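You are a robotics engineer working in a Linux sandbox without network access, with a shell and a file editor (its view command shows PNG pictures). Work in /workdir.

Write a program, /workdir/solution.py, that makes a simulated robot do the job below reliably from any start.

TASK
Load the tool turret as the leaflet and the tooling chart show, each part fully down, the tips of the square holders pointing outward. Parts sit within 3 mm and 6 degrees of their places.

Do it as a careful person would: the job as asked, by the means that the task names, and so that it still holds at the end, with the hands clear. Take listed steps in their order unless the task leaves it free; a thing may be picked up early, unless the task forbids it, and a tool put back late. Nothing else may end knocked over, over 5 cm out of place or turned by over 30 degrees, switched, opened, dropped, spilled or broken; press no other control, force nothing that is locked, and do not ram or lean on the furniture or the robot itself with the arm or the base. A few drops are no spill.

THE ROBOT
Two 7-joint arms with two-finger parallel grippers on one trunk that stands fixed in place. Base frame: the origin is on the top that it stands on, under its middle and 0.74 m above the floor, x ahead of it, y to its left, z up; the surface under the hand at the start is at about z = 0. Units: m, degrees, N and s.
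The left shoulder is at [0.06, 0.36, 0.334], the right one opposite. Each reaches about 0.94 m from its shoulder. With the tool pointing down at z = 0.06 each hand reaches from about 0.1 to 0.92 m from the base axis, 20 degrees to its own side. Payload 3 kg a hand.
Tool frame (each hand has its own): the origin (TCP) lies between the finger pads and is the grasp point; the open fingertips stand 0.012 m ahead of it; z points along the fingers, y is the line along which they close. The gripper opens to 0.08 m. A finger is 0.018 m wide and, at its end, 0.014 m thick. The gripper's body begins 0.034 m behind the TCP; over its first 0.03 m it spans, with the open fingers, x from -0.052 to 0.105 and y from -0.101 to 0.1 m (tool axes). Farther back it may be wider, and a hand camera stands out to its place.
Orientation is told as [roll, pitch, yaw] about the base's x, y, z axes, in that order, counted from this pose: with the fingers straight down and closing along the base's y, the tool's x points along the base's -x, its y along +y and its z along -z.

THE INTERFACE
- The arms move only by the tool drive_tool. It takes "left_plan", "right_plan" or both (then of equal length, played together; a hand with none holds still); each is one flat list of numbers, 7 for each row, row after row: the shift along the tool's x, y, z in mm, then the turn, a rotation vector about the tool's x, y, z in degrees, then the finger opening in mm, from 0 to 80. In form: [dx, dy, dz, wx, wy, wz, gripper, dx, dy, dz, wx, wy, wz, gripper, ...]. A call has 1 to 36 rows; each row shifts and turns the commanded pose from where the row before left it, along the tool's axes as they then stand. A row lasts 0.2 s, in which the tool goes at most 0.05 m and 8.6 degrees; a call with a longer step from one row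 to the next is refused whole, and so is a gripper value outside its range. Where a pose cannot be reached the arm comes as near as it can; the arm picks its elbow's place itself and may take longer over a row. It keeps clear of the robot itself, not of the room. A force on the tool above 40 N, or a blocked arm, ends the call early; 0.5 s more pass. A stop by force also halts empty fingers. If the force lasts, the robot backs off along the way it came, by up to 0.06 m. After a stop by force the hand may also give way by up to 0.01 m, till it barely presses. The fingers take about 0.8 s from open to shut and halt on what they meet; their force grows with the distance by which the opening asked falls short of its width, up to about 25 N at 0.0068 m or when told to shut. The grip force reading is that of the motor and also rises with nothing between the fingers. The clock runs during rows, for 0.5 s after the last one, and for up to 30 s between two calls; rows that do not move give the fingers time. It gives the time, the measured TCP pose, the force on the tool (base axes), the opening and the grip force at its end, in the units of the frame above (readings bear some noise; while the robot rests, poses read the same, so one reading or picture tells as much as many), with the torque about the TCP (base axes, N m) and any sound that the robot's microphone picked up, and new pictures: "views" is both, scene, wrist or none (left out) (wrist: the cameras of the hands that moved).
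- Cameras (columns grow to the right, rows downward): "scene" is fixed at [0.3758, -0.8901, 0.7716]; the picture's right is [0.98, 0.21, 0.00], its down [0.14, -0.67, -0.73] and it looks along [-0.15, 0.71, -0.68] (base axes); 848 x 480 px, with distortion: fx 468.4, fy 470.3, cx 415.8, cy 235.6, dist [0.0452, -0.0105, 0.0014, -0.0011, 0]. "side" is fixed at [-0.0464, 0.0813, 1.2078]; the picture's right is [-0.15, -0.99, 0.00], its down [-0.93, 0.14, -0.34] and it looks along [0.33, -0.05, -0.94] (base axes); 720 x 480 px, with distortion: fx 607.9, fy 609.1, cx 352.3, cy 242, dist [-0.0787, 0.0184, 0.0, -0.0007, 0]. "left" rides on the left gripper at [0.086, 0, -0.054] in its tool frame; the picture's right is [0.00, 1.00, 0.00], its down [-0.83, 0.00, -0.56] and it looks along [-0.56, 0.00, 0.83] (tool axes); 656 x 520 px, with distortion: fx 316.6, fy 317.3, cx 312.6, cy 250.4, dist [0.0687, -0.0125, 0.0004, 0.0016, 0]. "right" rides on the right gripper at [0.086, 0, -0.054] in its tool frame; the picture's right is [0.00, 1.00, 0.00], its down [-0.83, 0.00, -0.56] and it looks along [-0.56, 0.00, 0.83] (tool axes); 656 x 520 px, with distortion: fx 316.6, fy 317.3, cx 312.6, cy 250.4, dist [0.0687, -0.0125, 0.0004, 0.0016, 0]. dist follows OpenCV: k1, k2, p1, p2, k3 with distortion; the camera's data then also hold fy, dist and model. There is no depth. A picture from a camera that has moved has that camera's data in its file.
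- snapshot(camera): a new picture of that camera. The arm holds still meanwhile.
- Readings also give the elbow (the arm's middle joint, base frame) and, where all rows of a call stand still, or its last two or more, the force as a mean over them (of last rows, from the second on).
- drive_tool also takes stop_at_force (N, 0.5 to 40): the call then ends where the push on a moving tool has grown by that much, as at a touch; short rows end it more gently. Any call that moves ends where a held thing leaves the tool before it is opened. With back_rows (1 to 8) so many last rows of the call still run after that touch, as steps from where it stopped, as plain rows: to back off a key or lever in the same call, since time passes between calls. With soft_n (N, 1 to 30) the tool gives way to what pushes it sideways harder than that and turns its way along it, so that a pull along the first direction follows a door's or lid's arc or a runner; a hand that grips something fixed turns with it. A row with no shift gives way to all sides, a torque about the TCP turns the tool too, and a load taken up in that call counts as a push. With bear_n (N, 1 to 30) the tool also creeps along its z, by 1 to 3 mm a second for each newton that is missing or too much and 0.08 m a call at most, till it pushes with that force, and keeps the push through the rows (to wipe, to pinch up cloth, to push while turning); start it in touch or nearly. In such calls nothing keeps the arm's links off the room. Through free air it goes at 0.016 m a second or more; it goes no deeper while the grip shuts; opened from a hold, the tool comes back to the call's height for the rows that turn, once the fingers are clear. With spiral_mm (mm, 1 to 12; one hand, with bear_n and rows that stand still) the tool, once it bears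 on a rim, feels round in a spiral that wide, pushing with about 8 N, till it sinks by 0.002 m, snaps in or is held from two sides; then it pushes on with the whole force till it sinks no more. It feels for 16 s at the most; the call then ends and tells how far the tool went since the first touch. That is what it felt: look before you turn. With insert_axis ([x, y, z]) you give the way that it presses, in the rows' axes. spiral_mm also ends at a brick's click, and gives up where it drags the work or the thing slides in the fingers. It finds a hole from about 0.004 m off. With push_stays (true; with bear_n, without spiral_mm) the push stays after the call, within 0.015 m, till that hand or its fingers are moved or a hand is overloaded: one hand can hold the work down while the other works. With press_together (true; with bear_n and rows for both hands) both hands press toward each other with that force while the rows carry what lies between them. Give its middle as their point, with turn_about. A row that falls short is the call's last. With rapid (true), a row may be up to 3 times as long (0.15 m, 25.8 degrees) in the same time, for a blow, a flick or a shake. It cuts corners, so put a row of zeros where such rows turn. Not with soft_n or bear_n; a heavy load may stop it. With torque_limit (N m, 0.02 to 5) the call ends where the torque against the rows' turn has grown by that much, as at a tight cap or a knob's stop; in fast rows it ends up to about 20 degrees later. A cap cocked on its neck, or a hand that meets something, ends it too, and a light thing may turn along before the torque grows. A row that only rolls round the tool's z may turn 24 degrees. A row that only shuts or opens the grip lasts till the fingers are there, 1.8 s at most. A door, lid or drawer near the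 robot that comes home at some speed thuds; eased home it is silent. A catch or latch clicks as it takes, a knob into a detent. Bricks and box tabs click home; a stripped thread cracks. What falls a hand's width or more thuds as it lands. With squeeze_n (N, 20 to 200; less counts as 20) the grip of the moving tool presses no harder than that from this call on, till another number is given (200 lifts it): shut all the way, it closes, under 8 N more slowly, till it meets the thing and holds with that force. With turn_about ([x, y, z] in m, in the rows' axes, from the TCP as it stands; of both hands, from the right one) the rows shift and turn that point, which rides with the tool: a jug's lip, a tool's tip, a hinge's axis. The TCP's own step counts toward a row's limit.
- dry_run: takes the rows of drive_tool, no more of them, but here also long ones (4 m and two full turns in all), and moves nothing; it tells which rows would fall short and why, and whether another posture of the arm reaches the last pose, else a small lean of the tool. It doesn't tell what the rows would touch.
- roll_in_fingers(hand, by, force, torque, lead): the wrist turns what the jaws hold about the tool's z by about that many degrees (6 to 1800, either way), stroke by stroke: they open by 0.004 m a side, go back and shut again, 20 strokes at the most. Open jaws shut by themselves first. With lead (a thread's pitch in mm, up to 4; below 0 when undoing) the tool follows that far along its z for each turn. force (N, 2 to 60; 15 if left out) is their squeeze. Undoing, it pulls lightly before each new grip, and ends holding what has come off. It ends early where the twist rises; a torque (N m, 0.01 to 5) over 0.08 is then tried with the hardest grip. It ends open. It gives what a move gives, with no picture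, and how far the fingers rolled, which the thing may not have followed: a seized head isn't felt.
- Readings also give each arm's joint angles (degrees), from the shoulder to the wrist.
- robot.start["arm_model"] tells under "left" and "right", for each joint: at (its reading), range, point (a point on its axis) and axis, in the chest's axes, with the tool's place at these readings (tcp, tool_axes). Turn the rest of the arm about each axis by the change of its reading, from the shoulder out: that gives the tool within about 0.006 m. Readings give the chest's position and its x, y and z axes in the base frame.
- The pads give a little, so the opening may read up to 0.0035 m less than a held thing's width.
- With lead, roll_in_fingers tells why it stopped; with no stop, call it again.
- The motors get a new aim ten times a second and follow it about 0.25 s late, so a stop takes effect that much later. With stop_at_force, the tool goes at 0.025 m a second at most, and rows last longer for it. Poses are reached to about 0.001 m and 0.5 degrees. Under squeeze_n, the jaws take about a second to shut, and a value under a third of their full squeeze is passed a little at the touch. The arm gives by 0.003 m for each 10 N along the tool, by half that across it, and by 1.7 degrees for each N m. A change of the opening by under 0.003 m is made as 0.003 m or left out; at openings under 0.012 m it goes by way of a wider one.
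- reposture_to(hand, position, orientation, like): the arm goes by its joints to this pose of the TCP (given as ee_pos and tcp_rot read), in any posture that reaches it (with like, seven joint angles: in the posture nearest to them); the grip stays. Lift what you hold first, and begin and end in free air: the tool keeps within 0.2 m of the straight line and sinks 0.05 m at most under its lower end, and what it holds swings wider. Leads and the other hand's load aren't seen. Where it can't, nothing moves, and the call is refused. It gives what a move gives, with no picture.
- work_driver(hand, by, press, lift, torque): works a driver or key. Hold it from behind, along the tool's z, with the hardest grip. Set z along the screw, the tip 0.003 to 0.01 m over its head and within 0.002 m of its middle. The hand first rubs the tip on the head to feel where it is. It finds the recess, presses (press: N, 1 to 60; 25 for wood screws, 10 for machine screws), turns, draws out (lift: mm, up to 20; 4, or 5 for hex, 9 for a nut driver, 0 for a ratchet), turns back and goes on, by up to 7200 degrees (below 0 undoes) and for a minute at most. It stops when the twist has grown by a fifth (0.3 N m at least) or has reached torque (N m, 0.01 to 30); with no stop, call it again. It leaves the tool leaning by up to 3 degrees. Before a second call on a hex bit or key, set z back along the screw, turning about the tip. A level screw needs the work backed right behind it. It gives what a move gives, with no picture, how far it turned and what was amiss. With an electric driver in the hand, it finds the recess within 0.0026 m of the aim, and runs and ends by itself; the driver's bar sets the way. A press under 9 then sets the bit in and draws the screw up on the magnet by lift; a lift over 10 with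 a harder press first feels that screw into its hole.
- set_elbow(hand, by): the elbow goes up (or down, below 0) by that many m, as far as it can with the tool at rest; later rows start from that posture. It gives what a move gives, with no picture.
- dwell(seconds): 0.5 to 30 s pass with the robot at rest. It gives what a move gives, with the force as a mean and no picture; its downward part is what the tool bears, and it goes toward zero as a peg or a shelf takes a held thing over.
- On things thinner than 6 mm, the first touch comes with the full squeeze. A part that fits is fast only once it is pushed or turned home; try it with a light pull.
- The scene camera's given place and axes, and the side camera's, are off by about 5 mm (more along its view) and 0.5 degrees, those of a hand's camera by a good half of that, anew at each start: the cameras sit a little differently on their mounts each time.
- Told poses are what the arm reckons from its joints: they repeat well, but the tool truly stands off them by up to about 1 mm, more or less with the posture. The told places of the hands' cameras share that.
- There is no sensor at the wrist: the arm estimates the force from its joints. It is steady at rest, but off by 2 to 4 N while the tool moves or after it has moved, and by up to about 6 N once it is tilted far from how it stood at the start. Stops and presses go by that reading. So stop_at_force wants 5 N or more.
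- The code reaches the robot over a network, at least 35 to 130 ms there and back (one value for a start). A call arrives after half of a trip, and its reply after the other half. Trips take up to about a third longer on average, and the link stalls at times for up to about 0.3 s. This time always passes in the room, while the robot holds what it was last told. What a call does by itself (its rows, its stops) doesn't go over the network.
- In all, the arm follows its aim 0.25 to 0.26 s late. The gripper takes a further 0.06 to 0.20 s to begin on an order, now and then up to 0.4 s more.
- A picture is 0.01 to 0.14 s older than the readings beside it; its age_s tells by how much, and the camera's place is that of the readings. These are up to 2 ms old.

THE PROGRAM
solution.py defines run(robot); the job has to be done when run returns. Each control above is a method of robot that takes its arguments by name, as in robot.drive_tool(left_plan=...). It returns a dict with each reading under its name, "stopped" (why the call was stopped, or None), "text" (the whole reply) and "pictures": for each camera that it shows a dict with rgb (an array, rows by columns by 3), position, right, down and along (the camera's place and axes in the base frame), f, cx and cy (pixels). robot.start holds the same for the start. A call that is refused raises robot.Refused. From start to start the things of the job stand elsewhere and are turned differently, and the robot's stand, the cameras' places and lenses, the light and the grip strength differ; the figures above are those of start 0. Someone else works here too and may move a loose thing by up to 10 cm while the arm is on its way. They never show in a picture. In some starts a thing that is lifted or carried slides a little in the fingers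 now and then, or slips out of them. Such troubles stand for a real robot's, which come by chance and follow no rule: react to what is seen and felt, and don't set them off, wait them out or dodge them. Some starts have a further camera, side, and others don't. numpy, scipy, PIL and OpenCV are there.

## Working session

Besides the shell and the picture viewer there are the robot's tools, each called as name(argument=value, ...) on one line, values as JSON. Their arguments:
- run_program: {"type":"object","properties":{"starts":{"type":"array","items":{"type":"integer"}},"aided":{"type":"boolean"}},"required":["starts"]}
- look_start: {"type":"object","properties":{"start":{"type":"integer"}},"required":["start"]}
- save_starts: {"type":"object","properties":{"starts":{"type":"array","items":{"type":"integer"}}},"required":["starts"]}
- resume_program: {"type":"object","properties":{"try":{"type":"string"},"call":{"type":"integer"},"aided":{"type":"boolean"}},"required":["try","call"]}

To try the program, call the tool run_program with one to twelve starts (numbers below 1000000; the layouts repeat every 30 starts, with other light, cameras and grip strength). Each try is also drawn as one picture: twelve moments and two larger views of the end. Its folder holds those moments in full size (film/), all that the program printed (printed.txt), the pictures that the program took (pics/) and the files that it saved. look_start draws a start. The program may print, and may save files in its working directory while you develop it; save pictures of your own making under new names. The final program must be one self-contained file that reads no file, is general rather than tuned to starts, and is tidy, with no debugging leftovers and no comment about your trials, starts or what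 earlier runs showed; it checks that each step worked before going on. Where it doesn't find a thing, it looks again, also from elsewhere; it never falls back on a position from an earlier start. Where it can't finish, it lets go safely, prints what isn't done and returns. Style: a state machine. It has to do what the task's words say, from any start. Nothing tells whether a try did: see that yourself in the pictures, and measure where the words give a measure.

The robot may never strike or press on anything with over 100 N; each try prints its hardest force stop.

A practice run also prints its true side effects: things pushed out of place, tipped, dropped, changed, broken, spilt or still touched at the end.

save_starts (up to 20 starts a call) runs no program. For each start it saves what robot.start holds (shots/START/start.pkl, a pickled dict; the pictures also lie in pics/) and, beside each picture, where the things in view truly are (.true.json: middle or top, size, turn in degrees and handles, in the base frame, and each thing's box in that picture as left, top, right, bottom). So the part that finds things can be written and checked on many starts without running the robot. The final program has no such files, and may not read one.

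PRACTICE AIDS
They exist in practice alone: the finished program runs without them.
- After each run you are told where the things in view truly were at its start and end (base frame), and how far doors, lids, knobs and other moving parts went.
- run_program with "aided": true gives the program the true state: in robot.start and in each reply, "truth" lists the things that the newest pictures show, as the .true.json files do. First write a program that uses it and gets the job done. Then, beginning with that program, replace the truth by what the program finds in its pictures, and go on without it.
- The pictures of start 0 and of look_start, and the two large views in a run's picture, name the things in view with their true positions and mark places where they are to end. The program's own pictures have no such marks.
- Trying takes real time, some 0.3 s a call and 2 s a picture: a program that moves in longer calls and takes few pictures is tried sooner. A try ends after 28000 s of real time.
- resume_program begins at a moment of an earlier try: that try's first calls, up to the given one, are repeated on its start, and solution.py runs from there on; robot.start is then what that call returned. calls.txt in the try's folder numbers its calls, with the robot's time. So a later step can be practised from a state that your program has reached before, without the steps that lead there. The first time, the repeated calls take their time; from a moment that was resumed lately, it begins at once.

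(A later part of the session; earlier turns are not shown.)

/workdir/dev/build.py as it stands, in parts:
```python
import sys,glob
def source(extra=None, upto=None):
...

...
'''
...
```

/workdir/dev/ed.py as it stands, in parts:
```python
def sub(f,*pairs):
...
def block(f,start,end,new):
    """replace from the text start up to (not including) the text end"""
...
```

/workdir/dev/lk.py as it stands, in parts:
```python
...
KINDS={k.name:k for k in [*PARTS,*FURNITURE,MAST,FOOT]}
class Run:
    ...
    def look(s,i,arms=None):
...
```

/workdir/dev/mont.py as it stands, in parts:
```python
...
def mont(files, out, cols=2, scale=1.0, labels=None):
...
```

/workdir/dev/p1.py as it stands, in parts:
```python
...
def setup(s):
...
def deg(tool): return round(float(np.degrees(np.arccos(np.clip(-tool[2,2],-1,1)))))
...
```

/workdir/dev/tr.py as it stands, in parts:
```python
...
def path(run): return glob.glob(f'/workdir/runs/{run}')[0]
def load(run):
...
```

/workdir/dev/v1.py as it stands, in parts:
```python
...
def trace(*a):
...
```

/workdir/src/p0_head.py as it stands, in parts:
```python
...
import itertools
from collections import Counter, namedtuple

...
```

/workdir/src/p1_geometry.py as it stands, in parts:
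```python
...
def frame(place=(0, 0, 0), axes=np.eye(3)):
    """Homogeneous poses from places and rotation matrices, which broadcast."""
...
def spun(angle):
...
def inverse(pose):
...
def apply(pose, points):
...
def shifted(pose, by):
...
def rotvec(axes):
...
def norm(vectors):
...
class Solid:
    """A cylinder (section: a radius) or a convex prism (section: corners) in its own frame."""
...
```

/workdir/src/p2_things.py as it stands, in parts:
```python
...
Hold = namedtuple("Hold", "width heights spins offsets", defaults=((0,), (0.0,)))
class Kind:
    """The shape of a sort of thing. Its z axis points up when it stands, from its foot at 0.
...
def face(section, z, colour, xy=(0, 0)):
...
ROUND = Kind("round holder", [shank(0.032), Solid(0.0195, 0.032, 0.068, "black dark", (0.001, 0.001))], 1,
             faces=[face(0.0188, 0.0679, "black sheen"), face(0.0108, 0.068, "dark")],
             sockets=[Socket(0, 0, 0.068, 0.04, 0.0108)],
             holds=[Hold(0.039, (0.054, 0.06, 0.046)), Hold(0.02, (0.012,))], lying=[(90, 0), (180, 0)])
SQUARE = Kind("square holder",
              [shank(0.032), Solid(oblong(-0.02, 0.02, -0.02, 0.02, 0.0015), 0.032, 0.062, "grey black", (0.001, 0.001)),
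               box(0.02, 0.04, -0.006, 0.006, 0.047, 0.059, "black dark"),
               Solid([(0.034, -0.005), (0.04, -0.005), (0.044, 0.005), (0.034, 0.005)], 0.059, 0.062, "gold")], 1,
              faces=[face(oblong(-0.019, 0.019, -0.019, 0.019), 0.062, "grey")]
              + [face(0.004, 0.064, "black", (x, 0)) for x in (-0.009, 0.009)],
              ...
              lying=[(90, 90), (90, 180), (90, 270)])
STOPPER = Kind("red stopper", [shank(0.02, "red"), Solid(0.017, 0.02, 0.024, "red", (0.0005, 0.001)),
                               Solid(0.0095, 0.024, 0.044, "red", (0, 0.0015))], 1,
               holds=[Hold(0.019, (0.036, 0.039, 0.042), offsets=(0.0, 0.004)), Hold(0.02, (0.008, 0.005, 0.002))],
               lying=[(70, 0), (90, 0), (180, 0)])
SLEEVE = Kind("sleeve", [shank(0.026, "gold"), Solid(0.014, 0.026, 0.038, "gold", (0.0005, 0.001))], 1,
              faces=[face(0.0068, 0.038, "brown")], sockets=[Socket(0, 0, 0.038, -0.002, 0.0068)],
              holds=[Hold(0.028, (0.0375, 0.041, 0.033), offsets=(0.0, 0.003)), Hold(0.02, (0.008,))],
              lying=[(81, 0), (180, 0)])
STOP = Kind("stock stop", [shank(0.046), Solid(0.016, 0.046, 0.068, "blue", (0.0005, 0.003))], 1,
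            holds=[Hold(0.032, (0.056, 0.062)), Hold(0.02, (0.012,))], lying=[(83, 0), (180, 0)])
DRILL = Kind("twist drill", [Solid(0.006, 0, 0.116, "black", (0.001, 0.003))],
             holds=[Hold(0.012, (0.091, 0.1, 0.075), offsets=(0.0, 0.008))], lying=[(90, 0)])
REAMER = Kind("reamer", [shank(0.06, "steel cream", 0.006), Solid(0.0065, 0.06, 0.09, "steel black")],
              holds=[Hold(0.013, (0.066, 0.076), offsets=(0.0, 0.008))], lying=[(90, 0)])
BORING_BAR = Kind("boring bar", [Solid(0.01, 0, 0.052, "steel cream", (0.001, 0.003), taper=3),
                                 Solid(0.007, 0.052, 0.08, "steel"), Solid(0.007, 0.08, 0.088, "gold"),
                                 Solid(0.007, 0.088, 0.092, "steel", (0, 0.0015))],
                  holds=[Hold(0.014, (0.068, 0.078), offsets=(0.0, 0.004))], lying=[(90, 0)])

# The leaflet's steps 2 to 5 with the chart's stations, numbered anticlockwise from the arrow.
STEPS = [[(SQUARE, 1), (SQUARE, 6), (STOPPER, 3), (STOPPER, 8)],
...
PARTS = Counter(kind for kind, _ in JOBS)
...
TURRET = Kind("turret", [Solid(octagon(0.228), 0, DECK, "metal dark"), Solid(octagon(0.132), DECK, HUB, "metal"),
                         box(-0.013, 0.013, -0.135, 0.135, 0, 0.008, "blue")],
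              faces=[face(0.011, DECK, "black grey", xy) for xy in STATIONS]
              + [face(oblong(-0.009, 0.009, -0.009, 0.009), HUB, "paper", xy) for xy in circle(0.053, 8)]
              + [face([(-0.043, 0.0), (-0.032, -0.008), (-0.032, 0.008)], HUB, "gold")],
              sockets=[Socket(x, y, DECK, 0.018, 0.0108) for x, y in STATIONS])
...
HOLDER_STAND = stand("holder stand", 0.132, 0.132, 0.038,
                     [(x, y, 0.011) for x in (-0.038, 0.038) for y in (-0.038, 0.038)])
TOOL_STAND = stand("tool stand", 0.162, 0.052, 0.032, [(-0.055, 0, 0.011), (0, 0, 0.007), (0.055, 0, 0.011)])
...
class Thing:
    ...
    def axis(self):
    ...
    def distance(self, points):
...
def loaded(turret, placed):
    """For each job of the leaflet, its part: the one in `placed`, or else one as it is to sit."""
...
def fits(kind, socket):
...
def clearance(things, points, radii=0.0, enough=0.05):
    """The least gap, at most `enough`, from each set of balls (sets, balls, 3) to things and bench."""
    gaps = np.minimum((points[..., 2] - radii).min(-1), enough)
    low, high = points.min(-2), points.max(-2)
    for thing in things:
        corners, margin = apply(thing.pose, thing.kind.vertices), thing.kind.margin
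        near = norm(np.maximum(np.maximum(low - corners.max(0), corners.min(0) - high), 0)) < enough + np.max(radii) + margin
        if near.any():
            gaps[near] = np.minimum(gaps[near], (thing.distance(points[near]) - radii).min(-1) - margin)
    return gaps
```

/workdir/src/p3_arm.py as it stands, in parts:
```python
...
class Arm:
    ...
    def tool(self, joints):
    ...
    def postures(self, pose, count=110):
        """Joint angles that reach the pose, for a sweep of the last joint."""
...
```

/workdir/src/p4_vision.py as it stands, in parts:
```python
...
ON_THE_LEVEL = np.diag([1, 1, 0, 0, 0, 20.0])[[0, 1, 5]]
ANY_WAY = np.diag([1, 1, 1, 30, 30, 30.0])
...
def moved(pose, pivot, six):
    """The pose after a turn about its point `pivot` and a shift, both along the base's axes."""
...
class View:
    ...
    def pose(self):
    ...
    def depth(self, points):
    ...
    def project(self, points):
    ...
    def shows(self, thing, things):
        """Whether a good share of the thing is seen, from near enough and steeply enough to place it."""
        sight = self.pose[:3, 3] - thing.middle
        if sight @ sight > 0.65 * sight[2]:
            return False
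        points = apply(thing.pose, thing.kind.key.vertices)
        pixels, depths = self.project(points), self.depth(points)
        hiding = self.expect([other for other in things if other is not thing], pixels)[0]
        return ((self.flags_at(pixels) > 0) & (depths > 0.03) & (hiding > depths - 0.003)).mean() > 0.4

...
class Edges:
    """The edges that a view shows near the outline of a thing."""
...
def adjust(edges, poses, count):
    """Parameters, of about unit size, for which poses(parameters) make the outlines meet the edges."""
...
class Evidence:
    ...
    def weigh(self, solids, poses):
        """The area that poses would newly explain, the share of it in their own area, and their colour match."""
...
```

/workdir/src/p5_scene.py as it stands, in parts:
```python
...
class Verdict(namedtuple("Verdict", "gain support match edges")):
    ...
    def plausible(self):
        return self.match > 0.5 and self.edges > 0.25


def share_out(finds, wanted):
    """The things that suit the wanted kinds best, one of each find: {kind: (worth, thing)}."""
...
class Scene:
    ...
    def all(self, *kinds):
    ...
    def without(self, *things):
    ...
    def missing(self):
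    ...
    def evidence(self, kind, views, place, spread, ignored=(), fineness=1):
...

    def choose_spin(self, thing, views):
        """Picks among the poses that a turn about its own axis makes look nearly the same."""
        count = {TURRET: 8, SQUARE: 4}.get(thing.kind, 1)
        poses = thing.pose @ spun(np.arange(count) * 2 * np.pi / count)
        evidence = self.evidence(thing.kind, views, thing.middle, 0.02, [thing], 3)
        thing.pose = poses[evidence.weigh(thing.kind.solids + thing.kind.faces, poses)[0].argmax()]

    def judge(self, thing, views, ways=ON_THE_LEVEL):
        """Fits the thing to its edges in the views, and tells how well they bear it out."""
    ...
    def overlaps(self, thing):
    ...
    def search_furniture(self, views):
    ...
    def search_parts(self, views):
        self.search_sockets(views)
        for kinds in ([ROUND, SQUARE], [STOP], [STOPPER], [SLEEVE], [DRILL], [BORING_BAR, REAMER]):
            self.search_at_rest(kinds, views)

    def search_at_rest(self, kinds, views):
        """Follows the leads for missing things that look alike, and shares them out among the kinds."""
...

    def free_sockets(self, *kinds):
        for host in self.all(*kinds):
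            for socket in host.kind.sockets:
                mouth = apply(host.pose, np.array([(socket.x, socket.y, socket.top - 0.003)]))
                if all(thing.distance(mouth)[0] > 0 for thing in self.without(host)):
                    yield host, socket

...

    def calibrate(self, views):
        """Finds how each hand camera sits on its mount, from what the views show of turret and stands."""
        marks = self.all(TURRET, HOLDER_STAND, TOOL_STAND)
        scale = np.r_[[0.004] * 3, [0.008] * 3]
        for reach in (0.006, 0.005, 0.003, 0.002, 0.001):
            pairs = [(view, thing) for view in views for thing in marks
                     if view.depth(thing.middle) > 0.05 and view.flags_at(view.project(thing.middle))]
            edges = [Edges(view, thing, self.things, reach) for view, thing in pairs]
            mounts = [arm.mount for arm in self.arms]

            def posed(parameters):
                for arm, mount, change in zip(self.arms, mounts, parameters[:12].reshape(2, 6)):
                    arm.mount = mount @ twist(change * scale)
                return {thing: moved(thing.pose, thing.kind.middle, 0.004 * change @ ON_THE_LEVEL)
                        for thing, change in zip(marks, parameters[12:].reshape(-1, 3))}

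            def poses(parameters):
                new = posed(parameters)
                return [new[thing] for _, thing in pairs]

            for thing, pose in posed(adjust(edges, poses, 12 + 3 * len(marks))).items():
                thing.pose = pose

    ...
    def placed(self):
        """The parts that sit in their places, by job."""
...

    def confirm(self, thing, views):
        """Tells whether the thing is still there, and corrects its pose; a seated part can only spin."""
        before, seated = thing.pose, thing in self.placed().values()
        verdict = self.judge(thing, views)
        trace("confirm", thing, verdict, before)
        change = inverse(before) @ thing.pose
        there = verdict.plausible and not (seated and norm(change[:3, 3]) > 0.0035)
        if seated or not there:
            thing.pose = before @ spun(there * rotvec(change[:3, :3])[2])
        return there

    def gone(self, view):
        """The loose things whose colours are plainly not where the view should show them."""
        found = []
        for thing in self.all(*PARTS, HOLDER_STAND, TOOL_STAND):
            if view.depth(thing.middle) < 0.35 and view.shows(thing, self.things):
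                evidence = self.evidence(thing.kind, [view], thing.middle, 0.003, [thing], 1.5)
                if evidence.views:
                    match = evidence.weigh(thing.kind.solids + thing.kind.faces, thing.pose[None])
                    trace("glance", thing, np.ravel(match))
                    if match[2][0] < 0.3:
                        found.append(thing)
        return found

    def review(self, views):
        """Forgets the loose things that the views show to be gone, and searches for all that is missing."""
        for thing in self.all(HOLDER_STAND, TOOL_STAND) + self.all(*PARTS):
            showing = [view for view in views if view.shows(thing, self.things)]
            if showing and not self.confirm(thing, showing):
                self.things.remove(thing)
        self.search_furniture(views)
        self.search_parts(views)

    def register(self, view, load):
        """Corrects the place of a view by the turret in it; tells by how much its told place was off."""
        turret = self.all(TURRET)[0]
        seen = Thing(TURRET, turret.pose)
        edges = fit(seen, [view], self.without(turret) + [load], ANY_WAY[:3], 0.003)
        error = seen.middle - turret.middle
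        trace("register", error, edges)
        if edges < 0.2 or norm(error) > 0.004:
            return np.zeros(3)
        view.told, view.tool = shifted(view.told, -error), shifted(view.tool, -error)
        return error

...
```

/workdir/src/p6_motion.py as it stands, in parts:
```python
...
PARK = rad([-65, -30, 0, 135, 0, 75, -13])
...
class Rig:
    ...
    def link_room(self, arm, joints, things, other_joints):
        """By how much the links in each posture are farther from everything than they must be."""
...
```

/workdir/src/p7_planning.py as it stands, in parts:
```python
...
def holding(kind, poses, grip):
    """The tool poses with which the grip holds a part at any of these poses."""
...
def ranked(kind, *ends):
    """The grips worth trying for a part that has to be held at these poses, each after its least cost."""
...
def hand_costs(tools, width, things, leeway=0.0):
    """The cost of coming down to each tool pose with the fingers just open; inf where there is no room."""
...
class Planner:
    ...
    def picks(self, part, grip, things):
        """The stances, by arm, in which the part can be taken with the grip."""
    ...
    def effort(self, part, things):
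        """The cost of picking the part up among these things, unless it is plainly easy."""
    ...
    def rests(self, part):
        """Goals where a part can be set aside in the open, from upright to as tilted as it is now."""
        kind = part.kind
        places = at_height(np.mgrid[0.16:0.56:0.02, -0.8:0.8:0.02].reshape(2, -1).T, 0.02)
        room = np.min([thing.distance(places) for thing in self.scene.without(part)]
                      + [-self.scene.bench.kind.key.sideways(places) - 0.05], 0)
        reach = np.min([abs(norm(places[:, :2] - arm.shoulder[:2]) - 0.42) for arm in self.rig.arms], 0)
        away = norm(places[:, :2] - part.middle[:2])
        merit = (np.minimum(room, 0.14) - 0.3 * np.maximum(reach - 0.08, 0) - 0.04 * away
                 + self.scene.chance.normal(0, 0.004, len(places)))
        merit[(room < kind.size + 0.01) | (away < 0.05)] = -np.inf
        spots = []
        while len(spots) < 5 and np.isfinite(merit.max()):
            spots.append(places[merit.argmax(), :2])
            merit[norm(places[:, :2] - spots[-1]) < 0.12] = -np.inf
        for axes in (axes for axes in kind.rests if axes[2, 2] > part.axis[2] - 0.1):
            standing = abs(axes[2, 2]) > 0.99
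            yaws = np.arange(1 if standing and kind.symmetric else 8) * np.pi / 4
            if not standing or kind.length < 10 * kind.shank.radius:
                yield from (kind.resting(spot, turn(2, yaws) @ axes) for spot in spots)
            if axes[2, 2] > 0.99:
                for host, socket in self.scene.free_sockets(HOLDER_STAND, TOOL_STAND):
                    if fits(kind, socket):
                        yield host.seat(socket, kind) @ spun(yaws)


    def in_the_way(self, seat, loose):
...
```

View /workdir/view/a.png

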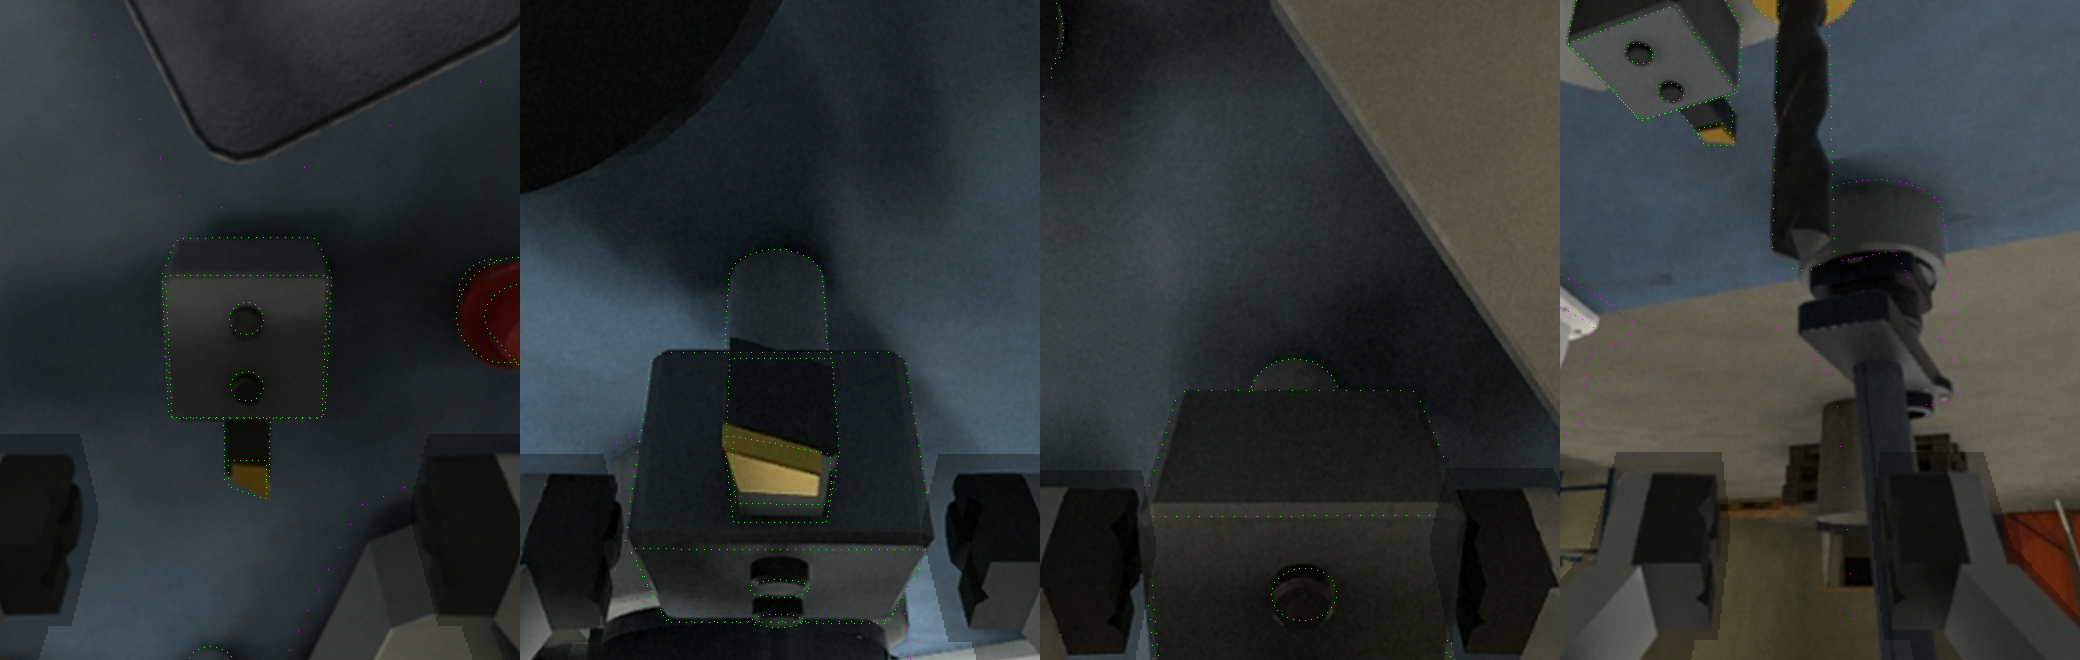

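```bash
cd /workdir/dev; cat > pl.py <<'E'
from lk import *
rng=np.random.default_rng(0);out=[]
for run in sys.argv[1:]:
    r=Run(run);part=None;n=0;seen=Counter()
    for t in r.T:
        if t[2]=='plan': part=t[3] and t[3]['part']
        if t[2]=='state': st=t[3]
        if t[2]=='snap' and st in('APPROACH','GRIP','RELEASE') and not t[3]['load']:
            v,sc,arm=r.look(t[0]);K=KINDS[part[0]];th=min(sc.all(K),key=lambda t:norm(t.middle-v.tool[:3,3]))
            key=(st,*np.round(th.middle,2));seen[key]+=1
            if seen[key]>2 or not v.shows(th,sc.things): continue
            P=th.pose
            for k in range(3):
                a=rng.uniform(0,6.28);th.pose=shifted(P,(k>0)*rng.uniform(0.012,0.05)*np.array([np.cos(a),np.sin(a),0]))
                if k and (sc.overlaps(th) or not v.shows(th,sc.things)): continue
                ver=sc.judge(th,[v]);ev=sc.evidence(K,[v],th.middle,0.003,[th],1.5)
                m2=ev.weigh(K.solids,th.pose[None])[2][0] if ev.views else 0
                out.append((run,t[0],st,K.name,k>0,ver.match,m2,ver.edges,norm((th.pose-P)[:3,3])))
pickle.dump(out,open(f'/tmp/pl_{sys.argv[1]}.pkl','wb'))
E
export OMP_NUM_THREADS=1 OPENBLAS_NUM_THREADS=1
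python pl.py 013_start1 013_start3 013_start5 013_start6 & python pl.py 013_start7 013_start9 011_start2 011_start0; wait
python - <<'E'
import pickle,glob,numpy as np
O=sum((pickle.load(open(f,'rb')) for f in glob.glob('/tmp/pl_*.pkl')),[])
for n in sorted({o[3] for o in O}):
    T=np.array([o[5:8] for o in O if o[3]==n and not o[4]]);F=np.array([o[5:8] for o in O if o[3]==n and o[4] and o[8]>0.006])
    print(n,len(T),len(F),'true low edges',np.round(T[np.argsort(T[:,2])[:4]],2).tolist(),'low match',np.round(T[np.argsort(T[:,1])[:3]],2).tolist(),'\n    false high edges',np.round(F[np.argsort(-F[:,2])[:6]],2).tolist())
E
```

```text
boring bar 26 37 true low edges [[0.94, 0.94, 0.42], [0.88, 0.88, 0.45], [0.89, 0.89, 0.46], [0.74, 0.74, 0.46]] low match [[0.74, 0.74, 0.46], [0.75, 0.75, 0.47], [0.77, 0.77, 0.53]] 
    false high edges [[0.54, 0.54, 0.21], [0.32, 0.32, 0.2], [0.44, 0.44, 0.17], [0.35, 0.35, 0.16], [0.45, 0.45, 0.16], [0.17, 0.17, 0.15]]
red stopper 42 53 true low edges [[0.87, 0.87, 0.51], [0.96, 0.96, 0.51], [0.94, 0.94, 0.52], [0.94, 0.94, 0.54]] low match [[0.86, 0.86, 0.6], [0.87, 0.87, 0.51], [0.89, 0.89, 0.67]] 
    false high edges [[0.7, 0.7, 0.22], [0.32, 0.32, 0.22], [0.47, 0.47, 0.21], [0.78, 0.78, 0.21], [0.34, 0.34, 0.17], [0.47, 0.47, 0.13]]
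round holder 78 119 true low edges [[0.89, 0.9, 0.36], [0.79, 0.94, 0.39], [0.9, 0.92, 0.42], [0.92, 0.92, 0.42]] low match [[0.81, 0.81, 0.42], [0.84, 0.81, 0.53], [0.95, 0.82, 0.66]] 
    false high edges [[0.88, 0.94, 0.33], [0.74, 0.78, 0.27], [0.81, 0.81, 0.24], [0.42, 0.57, 0.24], [0.8, 0.81, 0.23], [0.67, 0.7, 0.2]]
sleeve 62 120 true low edges [[0.94, 0.88, 0.57], [0.93, 0.92, 0.57], [0.93, 0.93, 0.59], [0.93, 0.83, 0.6]] low match [[0.93, 0.83, 0.6], [0.93, 0.84, 0.73], [0.92, 0.84, 0.74]] 
    false high edges [[0.79, 0.75, 0.22], [0.14, 0.01, 0.18], [0.36, 0.35, 0.17], [0.5, 0.58, 0.16], [0.29, 0.26, 0.16], [0.43, 0.38, 0.15]]
square holder 67 130 true low edges [[0.07, 0.07, 0.02], [0.97, 0.97, 0.43], [0.95, 0.96, 0.44], [0.5, 0.59, 0.44]] low match [[0.07, 0.07, 0.02], [0.47, 0.58, 0.45], [0.5, 0.59, 0.44]] 
    false high edges [[0.35, 0.35, 0.25], [0.73, 0.79, 0.19], [0.48, 0.52, 0.19], [0.38, 0.73, 0.18], [0.58, 0.64, 0.18], [0.46, 0.51, 0.17]]
stock stop 22 41 true low edges [[0.76, 0.76, 0.36], [0.91, 0.91, 0.57], [0.82, 0.82, 0.65], [0.94, 0.94, 0.67]] low match [[0.76, 0.76, 0.36], [0.82, 0.82, 0.65], [0.87, 0.87, 0.73]] 
    false high edges [[0.76, 0.76, 0.27], [0.52, 0.52, 0.24], [0.62, 0.62, 0.15], [0.31, 0.31, 0.14], [0.16, 0.16, 0.13], [0.38, 0.38, 0.13]]
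twist drill 16 18 true low edges [[0.72, 0.72, 0.41], [0.74, 0.74, 0.47], [0.77, 0.77, 0.47], [0.62, 0.62, 0.48]] low match [[0.62, 0.62, 0.48], [0.65, 0.65, 0.56], [0.72, 0.72, 0.53]] 
    false high edges [[0.54, 0.54, 0.28], [0.34, 0.34, 0.21], [0.42, 0.42, 0.17], [0.38, 0.38, 0.14], [0.32, 0.32, 0.12], [0.08, 0.08, 0.1]]
```

```bash
cd /workdir/dev; python - <<'E'
from lk import *
r=Run('013_start3');v,sc,arm=r.look(342)
print({k.name:n for k,n in sc.missing().items()})
print([t for t in r.L[0][2]['truth'] if t['name']=='stock stop'])
for t in sc.all(STOP): print(t.middle,t.axis,[(o.kind.name,o.middle*1000) for o in sc.things if norm(o.middle-t.middle)<0.22])
print(pickle.load(open('scenes/3.pkl','rb'))[0][-6:][0][0])
E
python p1.py 3; python - <<'E'
import sys;sys.path.insert(0,'/workdir/dev')
from mont import mont
import glob
print(glob.glob('/workdir/runs/013_start3/film/*'))
E
```

```text
3 31s 156 squL45/45:6.3 squ red [red>180] [redL60/30:5.1>90] redL30/60:8.3 rou rou rou rouR60/60:6.9 sle sle bor rea twi STUCK [('stock stop', array([ 0.167, -0.268,  0.015]), np.float64(0.12))] [7]
['/workdir/runs/013_start3/film/10_601s.png', '/workdir/runs/013_start3/film/03_110s.png', '/workdir/runs/013_start3/film/08_388s.png', '/workdir/runs/013_start3/film/11_717s.png', '/workdir/runs/013_start3/film/04_142s.png', '/workdir/runs/013_start3/film/06_249s.png', '/workdir/runs/013_start3/film/00_0s.png', '/workdir/runs/013_start3/film/07_308s.png', '/workdir/runs/013_start3/film/01_25s.png', '/workdir/runs/013_start3/film/09_485s.png', '/workdir/runs/013_start3/film/05_182s.png', '/workdir/runs/013_start3/film/02_78s.png']Traceback (most recent call last):
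  File "<stdin>", line 2, in <module>
  File "/workdir/dev/lk.py", line 17, in look
    _,_,_,v,scn=s.snaps[i];j=i
                ~~~~~~~^^^
KeyError: 342
```

```bash
cd /workdir/dev; python - <<'E'
from lk import *
r=Run('013_start3');ims=[]
best=[]
for i in r.snaps:
    if i<60:
        v,sc,arm=r.look(i);p=np.array([0.167,-0.268,0.015]);best.append((norm(v.pose[:3,3]-p) if v.depth(p)>0 and v.open[tuple(np.clip(v.project(p),0,v.size-1).astype(int))[::-1]] else 9,i))
v,sc,arm=r.look(max(r.snaps))
print([(o.kind.name,o.middle*1000,o.axis) for o in sc.things if norm(o.middle-(0.167,-0.268,0.015))<0.2])
for d,i in sorted(best)[:2]:
    w=r.look(i)[0];w.arm.mount=arm.mount if w.arm.name==arm.name else w.arm.mount;ims.append(w.rgb[:,:,::-1].copy())
mont(ims,'/workdir/view/a.png',2)
E
```

```text
[("arm's foot", array([  60.1, -360. ,   75. ]), array([0., 0., 1.])), ('holder stand', array([ 293.99, -375.05,   19.  ]), array([0., 0., 1.])), ('stock stop', array([ 166.86, -268.28,   14.54]), array([0.77, 0.63, 0.12])), ('square holder', array([253.55, -99.69,  55.  ]), array([-0., -0.,  1.])), ('red stopper', array([ 339.47, -185.78,   58.  ]), array([-0., -0.,  1.])), ('round holder', array([ 278.68, -160.53,   58.  ]), array([-0.,  0.,  1.])), ('sleeve', array([ 278.68, -160.53,   85.  ]), array([-0.,  0.,  1.])), ('twist drill', array([ 278.68, -160.53,  122.  ]), array([-0.,  0.,  1.]))]
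```

View /workdir/view/a.png

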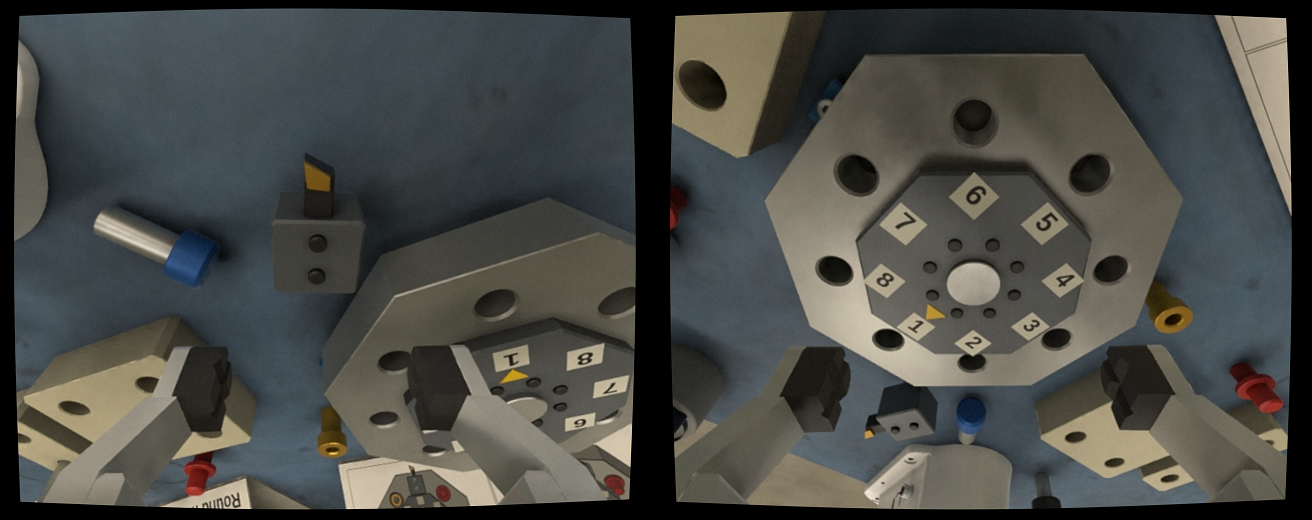

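```bash
cd /workdir/dev; cat > /tmp/d.py <<'E'
import sys;sys.path.insert(0,'/workdir/dev')
from p1 import *
rig,pl=setup(3);sc=rig.scene;part=sc.all(STOP)[0]
for label,things in(('start',sc.without(part)),('loaded',[t for t in sc.things if t.kind not in PARTS]+list(loaded(sc.all(TURRET)[0],{}).values())[:10])):
  print(label,pl.effort(part,things))
  for b,g in ranked(STOP,part.pose)[:14]:
    tools=holding(STOP,part.pose,g.pose);c=hand_costs(tools,g.width,things);k=np.isfinite(c)
    n=[sum(len(a.postures(t)) for t in tools[k]) for a in rig.arms]
    rm=[max([rig.link_room(a,a.postures(t),things,PARK).max() for t in tools[k] if len(a.postures(t))]+[-1]) for a in rig.arms]
    print(round(b,2),g.width,np.round(g.pose[:3,3]*1000),'tilt',deg(g.pose),k.sum(),round(c.min(),1),n,np.round(rm,3),{a.name:round(s.cost,1) for a,s in pl.picks(part,g,things).items()})
E
python /tmp/d.py
```

```text
start inf
0.02 0.032 [-3.  0. 56.] tilt 90 0 inf [0, 0] [-1 -1] {}
0.02 0.032 [ 3.  0. 56.] tilt 90 1 2.0 [44, 37] [-0.034 -0.001] {}
0.02 0.02 [-3.  0. 12.] tilt 90 0 inf [0, 0] [-1 -1] {}
0.02 0.02 [ 3.  0. 12.] tilt 90 0 inf [0, 0] [-1 -1] {}
0.03 0.032 [-3.  0. 57.] tilt 75 0 inf [0, 0] [-1 -1] {}
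0.03 0.032 [ 3.  0. 57.] tilt 75 0 inf [0, 0] [-1 -1] {}
0.03 0.02 [-3.  0. 13.] tilt 75 0 inf [0, 0] [-1 -1] {}
0.03 0.02 [ 3.  0. 13.] tilt 75 0 inf [0, 0] [-1 -1] {}
0.22 0.032 [-3.  0. 55.] tilt 105 0 inf [0, 0] [-1 -1] {}
0.22 0.032 [ 3.  0. 55.] tilt 105 0 inf [0, 0] [-1 -1] {}
0.22 0.02 [-3.  0. 11.] tilt 105 0 inf [0, 0] [-1 -1] {}
0.22 0.02 [ 3.  0. 11.] tilt 105 0 inf [0, 0] [-1 -1] {}
0.24 0.032 [-3.  0. 58.] tilt 60 0 inf [0, 0] [-1 -1] {}
0.24 0.032 [ 3.  0. 58.] tilt 60 0 inf [0, 0] [-1 -1] {}
loaded inf
0.02 0.032 [-3.  0. 56.] tilt 90 0 inf [0, 0] [-1 -1] {}
0.02 0.032 [ 3.  0. 56.] tilt 90 1 2.0 [44, 37] [-0.034 -0.001] {}
0.02 0.02 [-3.  0. 12.] tilt 90 0 inf [0, 0] [-1 -1] {}
0.02 0.02 [ 3.  0. 12.] tilt 90 0 inf [0, 0] [-1 -1] {}
0.03 0.032 [-3.  0. 57.] tilt 75 0 inf [0, 0] [-1 -1] {}
0.03 0.032 [ 3.  0. 57.] tilt 75 0 inf [0, 0] [-1 -1] {}
0.03 0.02 [-3.  0. 13.] tilt 75 0 inf [0, 0] [-1 -1] {}
0.03 0.02 [ 3.  0. 13.] tilt 75 0 inf [0, 0] [-1 -1] {}
0.22 0.032 [-3.  0. 55.] tilt 105 0 inf [0, 0] [-1 -1] {}
0.22 0.032 [ 3.  0. 55.] tilt 105 0 inf [0, 0] [-1 -1] {}
0.22 0.02 [-3.  0. 11.] tilt 105 0 inf [0, 0] [-1 -1] {}
0.22 0.02 [ 3.  0. 11.] tilt 105 0 inf [0, 0] [-1 -1] {}
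0.24 0.032 [-3.  0. 58.] tilt 60 0 inf [0, 0] [-1 -1] {}
0.24 0.032 [ 3.  0. 58.] tilt 60 0 inf [0, 0] [-1 -1] {}
```

```bash
cd /workdir/dev; cat > /tmp/e.py <<'E'
import sys;sys.path.insert(0,'/workdir/dev')
from ed import *
block('p2_things.py','STOPPER = Kind(','SLEEVE = Kind(','''STOPPER = Kind("red stopper", [Solid(0.01, 0, 0.02, "red", (0.0018, 0)), Solid(0.017, 0.02, 0.025, "red", (0.0006, 0.0006)),
                               Solid(0.01, 0.025, 0.044, "red", (0, 0.0018))], 1,
               holds=[Hold(0.02, (0.037, 0.04, 0.043), offsets=(0.0, 0.004)), Hold(0.02, (0.008, 0.005, 0.002))],
               lying=[(70, 0), (90, 0), (180, 0)])
''')
sub('p2_things.py',('0.032, 0.062, "grey black", (0.001, 0.001))','0.032, 0.062, "grey black dark", (0.001, 0.001))'),
("# The leaflet's steps 2 to 5",'''# A stopper looks the same either way up, but for its flange, which lies half a millimetre toward the knob.
PIN = Kind("stopper's pin", [Solid(0.01, 0, 0.044, "red", (0.0018, 0.0018))],
           faces=[face(*ring, "red") for ring in ((0.0082, -0.0002), (0.01, 0.0017), (0.01, 0.0421), (0.0082, 0.044))])
FLANGE = Kind("stopper's flange", [Solid(0.017, 0.0195, 0.0245, "red", (0.0006, 0.0006))])

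# The leaflet's steps 2 to 5'''))
sub('p4_vision.py',('''        points = apply(thing.pose, thing.kind.key.vertices)
        pixels, depths''','''        corners = thing.kind.vertices
        points = apply(thing.pose, corners[corners[:, 2] > 0.4 * thing.kind.length])
        pixels, depths'''))
sub('p5_scene.py',('return self.match > 0.5 and self.edges > 0.25','return self.match > 0.25 and self.edges > 0.26'))
block('p5_scene.py','    def free_sockets(','    def calibrate(','''    def is_free(self, host, socket):
        mouth = apply(host.pose, np.array([(socket.x, socket.y, socket.top - 0.003)]))
        return all(thing.distance(mouth)[0] > 0 for thing in self.without(host))

    def carries(self, host):
        """Whether a part sits in one of the host's sockets."""
        return not all(self.is_free(host, socket) for socket in host.kind.sockets)

    def free_seats(self, kind, *hosts):
        """The poses of a part of that kind in the free sockets of upright things of the hosts' kinds."""
        return [host.seat(socket, kind) for host in self.all(*hosts) if host.axis[2] > 0.99
                for socket in host.kind.sockets if fits(kind, socket) and self.is_free(host, socket)]

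    def search_sockets(self, views, kinds, *hosts):
        """Looks for missing parts of these kinds in the sockets of the hosts."""
        wanted = [kind for kind in kinds for _ in range(self.missing()[kind])]
        finds = defaultdict(dict)
        for kind in dict.fromkeys(wanted):
            for thing in (Thing(kind, seat) for seat in self.free_seats(kind, *hosts)):
                seat = thing.pose
                self.choose_spin(thing, views, 1 if kind.symmetric else 24)
                verdict = self.judge(thing, views, 0.3 * ON_THE_LEVEL)
                trace("socket", thing, verdict)
                if verdict.match > 0.5 and verdict.edges > 0.3:
                    thing.pose = frame(seat[:3, 3], thing.pose[:3, :3])
                    finds[tuple(seat[:2, 3].round(2))][kind] = verdict.match * verdict.edges, thing
        self.things += share_out(list(finds.values()), wanted)

''')
sub('p0_head.py',('import Counter, namedtuple','import Counter, defaultdict, namedtuple'))
sub('p5_scene.py',('''        for thing in things:
            if not kind.symmetric and thing.axis[2] > 0.99:
                self.choose_spin(thing, views)
''','''        for thing in things:
            if thing.axis[2] > 0.99:
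                self.choose_spin(thing, views, {TURRET: 8, SQUARE: 4}.get(kind, 1))
'''),('''    def choose_spin(self, thing, views):
        """Picks among the poses that a turn about its own axis makes look nearly the same."""
        count = {TURRET: 8, SQUARE: 4}.get(thing.kind, 1)
        poses = thing.pose @ spun(np.arange(count) * 2 * np.pi / count)
        evidence = self.evidence(thing.kind, views, thing.middle, 0.02, [thing], 3)
        thing.pose = poses[evidence.weigh(thing.kind.solids + thing.kind.faces, poses)[0].argmax()]
''','''    def choose_spin(self, thing, views, count):
        """Picks the best of so many turns of the thing about its own axis."""
        if count > 1:
            poses = thing.pose @ spun(np.arange(count) * 2 * np.pi / count)
            evidence = self.evidence(thing.kind, views, thing.middle, 0.02, [thing], 3)
            thing.pose = poses[evidence.weigh(thing.kind.solids + thing.kind.faces, poses)[0].argmax()]
'''),('''        self.search_sockets(views)
        for kinds in ([ROUND, SQUARE], [STOP], [STOPPER], [SLEEVE], [DRILL], [BORING_BAR, REAMER]):
            self.search_at_rest(kinds, views)
''','''        self.search_sockets(views, [DRILL, BORING_BAR, REAMER], TOOL_STAND)
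        for kinds in ([ROUND, SQUARE], [STOP], [STOPPER], [SLEEVE], [DRILL], [BORING_BAR, REAMER]):
            self.search_sockets(views, kinds, TURRET, ROUND, SLEEVE, HOLDER_STAND, TOOL_STAND)
            self.search_at_rest(kinds, views)
'''))
block('p5_scene.py','    def confirm(','    def register(','''    def confirm(self, thing, views):
        """Tells whether the thing is still there, and corrects its pose; a seated part can only spin."""
        before, middle, seated = thing.pose, thing.middle, thing in self.placed().values()
        verdict = self.judge(thing, views)
        trace("confirm", thing, verdict, before)
        sights = middle - np.array([view.pose[:3, 3] for view in views])
        aside = (norm(np.cross(sights, thing.middle - middle)) / norm(sights)).max()
        there = verdict.plausible and not (seated and aside > 0.0035)
        if seated or not there:
            thing.pose = before @ spun(there * rotvec((inverse(before) @ thing.pose)[:3, :3])[2])
        return there

    def gone(self, view):
        """The loose things that are plainly not where the view should show them."""
        for thing in self.all(*PARTS, HOLDER_STAND, TOOL_STAND):
            if view.depth(thing.middle) < 0.35 and view.shows(thing, self.things):
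                evidence = self.evidence(thing.kind, [view], thing.middle, 0.003, [thing], 1.5)
                if evidence.views and evidence.weigh(thing.kind.solids, thing.pose[None])[2][0] < 0.3:
                    if not self.confirm(thing, [view]):
                        yield thing

    def review(self, views):
        """Forgets the loose things that the views show to be gone, and searches for all that is missing."""
        for kind in [*PARTS][::-1] + [HOLDER_STAND, TOOL_STAND]:
            for thing in self.all(kind):
                showing = [view for view in views if view.shows(thing, self.things)]
                if showing and not self.carries(thing) and not self.confirm(thing, showing):
                    self.things.remove(thing)
        self.search_furniture(views)
        self.search_parts(views)

    def upside_down(self, thing, view):
        """Whether the thing is a stopper whose flange lies toward the end that was taken for its foot."""
        if thing.kind is not STOPPER:
            return False
        pin, flange = Thing(PIN, thing.pose), Thing(FLANGE, thing.pose)
        ways = ANY_WAY[:3] if abs(thing.axis[2]) > 0.99 else ANY_WAY
        for reach in (0.002, 0.0015, 0.001, 0.0007, 0.0007):
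            def poses(parameters):
                changes = 0.004 * parameters[1:] @ ways
                return (moved(pin.pose, PIN.middle, changes),
                        moved(flange.pose, PIN.middle, changes) @ frame(0.004 * parameters[0] * Z))
            edges = [Edges(view, piece, self.without(thing) + [pin, flange], reach) for piece in (pin, flange)]
            pin.pose, flange.pose = poses(adjust(edges, poses, len(ways) + 1))
        offset = (inverse(pin.pose) @ flange.pose)[2, 3]
        trace("flange", thing, offset)
        return -0.0015 < offset < -0.0002

''')
sub('p7_planning.py',('''                for host, socket in self.scene.free_sockets(HOLDER_STAND, TOOL_STAND):
                    if fits(kind, socket):
                        yield host.seat(socket, kind) @ spun(yaws)

''','''                yield from (seat @ spun(yaws) for seat in self.scene.free_seats(kind, HOLDER_STAND, TOOL_STAND))
'''))
E
python /tmp/e.py; ./all.sh v1.py | cut -c1-210
```

```text
Still running in the background as job /tmp/bash_jobs.1000/f00c827da987 (pid 5187).
```

```bash
cat /tmp/bash_jobs.1000/f00c827da987/stdout | sed 's/turret.*median/med/' | cut -c1-170
```

```text
008_start1 t 0.8 9.6 56.2 med err 0.7 {}
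008_start13 t 0.8 8.9 52.0 med err 1.4 {}
008_start15 t 0.7 8.7 48.2 med err 1.2 {}
008_start22 t 0.8 9.2 48.7 med err 0.7 {}
008_start23 t 0.7 11.0 50.9 med err 1.0 {}
     red stopper [0.293 0.193 0.023] err [ 0.9 -1.2  0.2] tilt 19 159 dyaw 0
008_start25 t 0.8 10.1 58.5 med err 1.0 {}
008_start27 t 0.7 8.2 45.3 med err 1.5 {}
008_start28 t 0.7 7.6 48.4 med err 0.7 {}
008_start3 t 0.7 8.0 49.1 med err 0.9 {}
     red stopper [0.206 0.072 0.022] err [-0.4  0.2  0. ] tilt 0 180 dyaw 0
008_start4 t 0.8 8.1 48.1 med err 0.7 {}
008_start7 t 0.7 8.7 43.6 med err 1.0 {}
008_start8 t 0.7 7.7 48.7 med err 0.9 {}
009_start10 t 0.7 9.7 45.8 med err 1.5 {}
     square holder [ 0.157 -0.239  0.033] err [-0.5  1.4 -2. ] tilt 0 0 dyaw 0.5
009_start11 t 0.7 7.5 51.6 med err 0.7 {}
009_start12 t 0.7 9.3 51.2 med err 0.6 {}
009_start14 t 0.8 9.5 50.9 med err 1.0 {}
009_start2 t 0.8 7.6 48.4 med err 0.6 {}
     tooling chart [ 0.632 -0.599  0.133] err [-8.4  4.1 -0.5] tilt 0 0 dyaw -4.1
009_start30 t 0.7 9.3 50.8 med err 0.7 {}
009_start5 t 0.8 8.4 48.7 med err 1.0 {}
009_start6 t 0.7 8.5 49.0 med err 0.6 {}
009_start9 t 0.8 9.2 52.4 med err 0.8 {}
010_start16 t 0.8 9.5 49.0 med err 0.8 {}
010_start17 t 0.7 8.5 55.7 med err 0.7 {}
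010_start18 t 0.8 10.0 47.9 med err 1.0 {}
010_start19 t 0.7 9.4 53.8 med err 0.5 {}
010_start20 t 0.7 8.2 53.1 med err 0.7 {}
010_start21 t 0.7 8.2 46.5 med err 1.3 {}
010_start24 t 0.8 9.0 52.9 med err 0.7 {}
010_start26 t 0.8 9.1 45.3 med err 0.7 {}
010_start29 t 0.8 10.1 52.1 med err 0.9 {}
```

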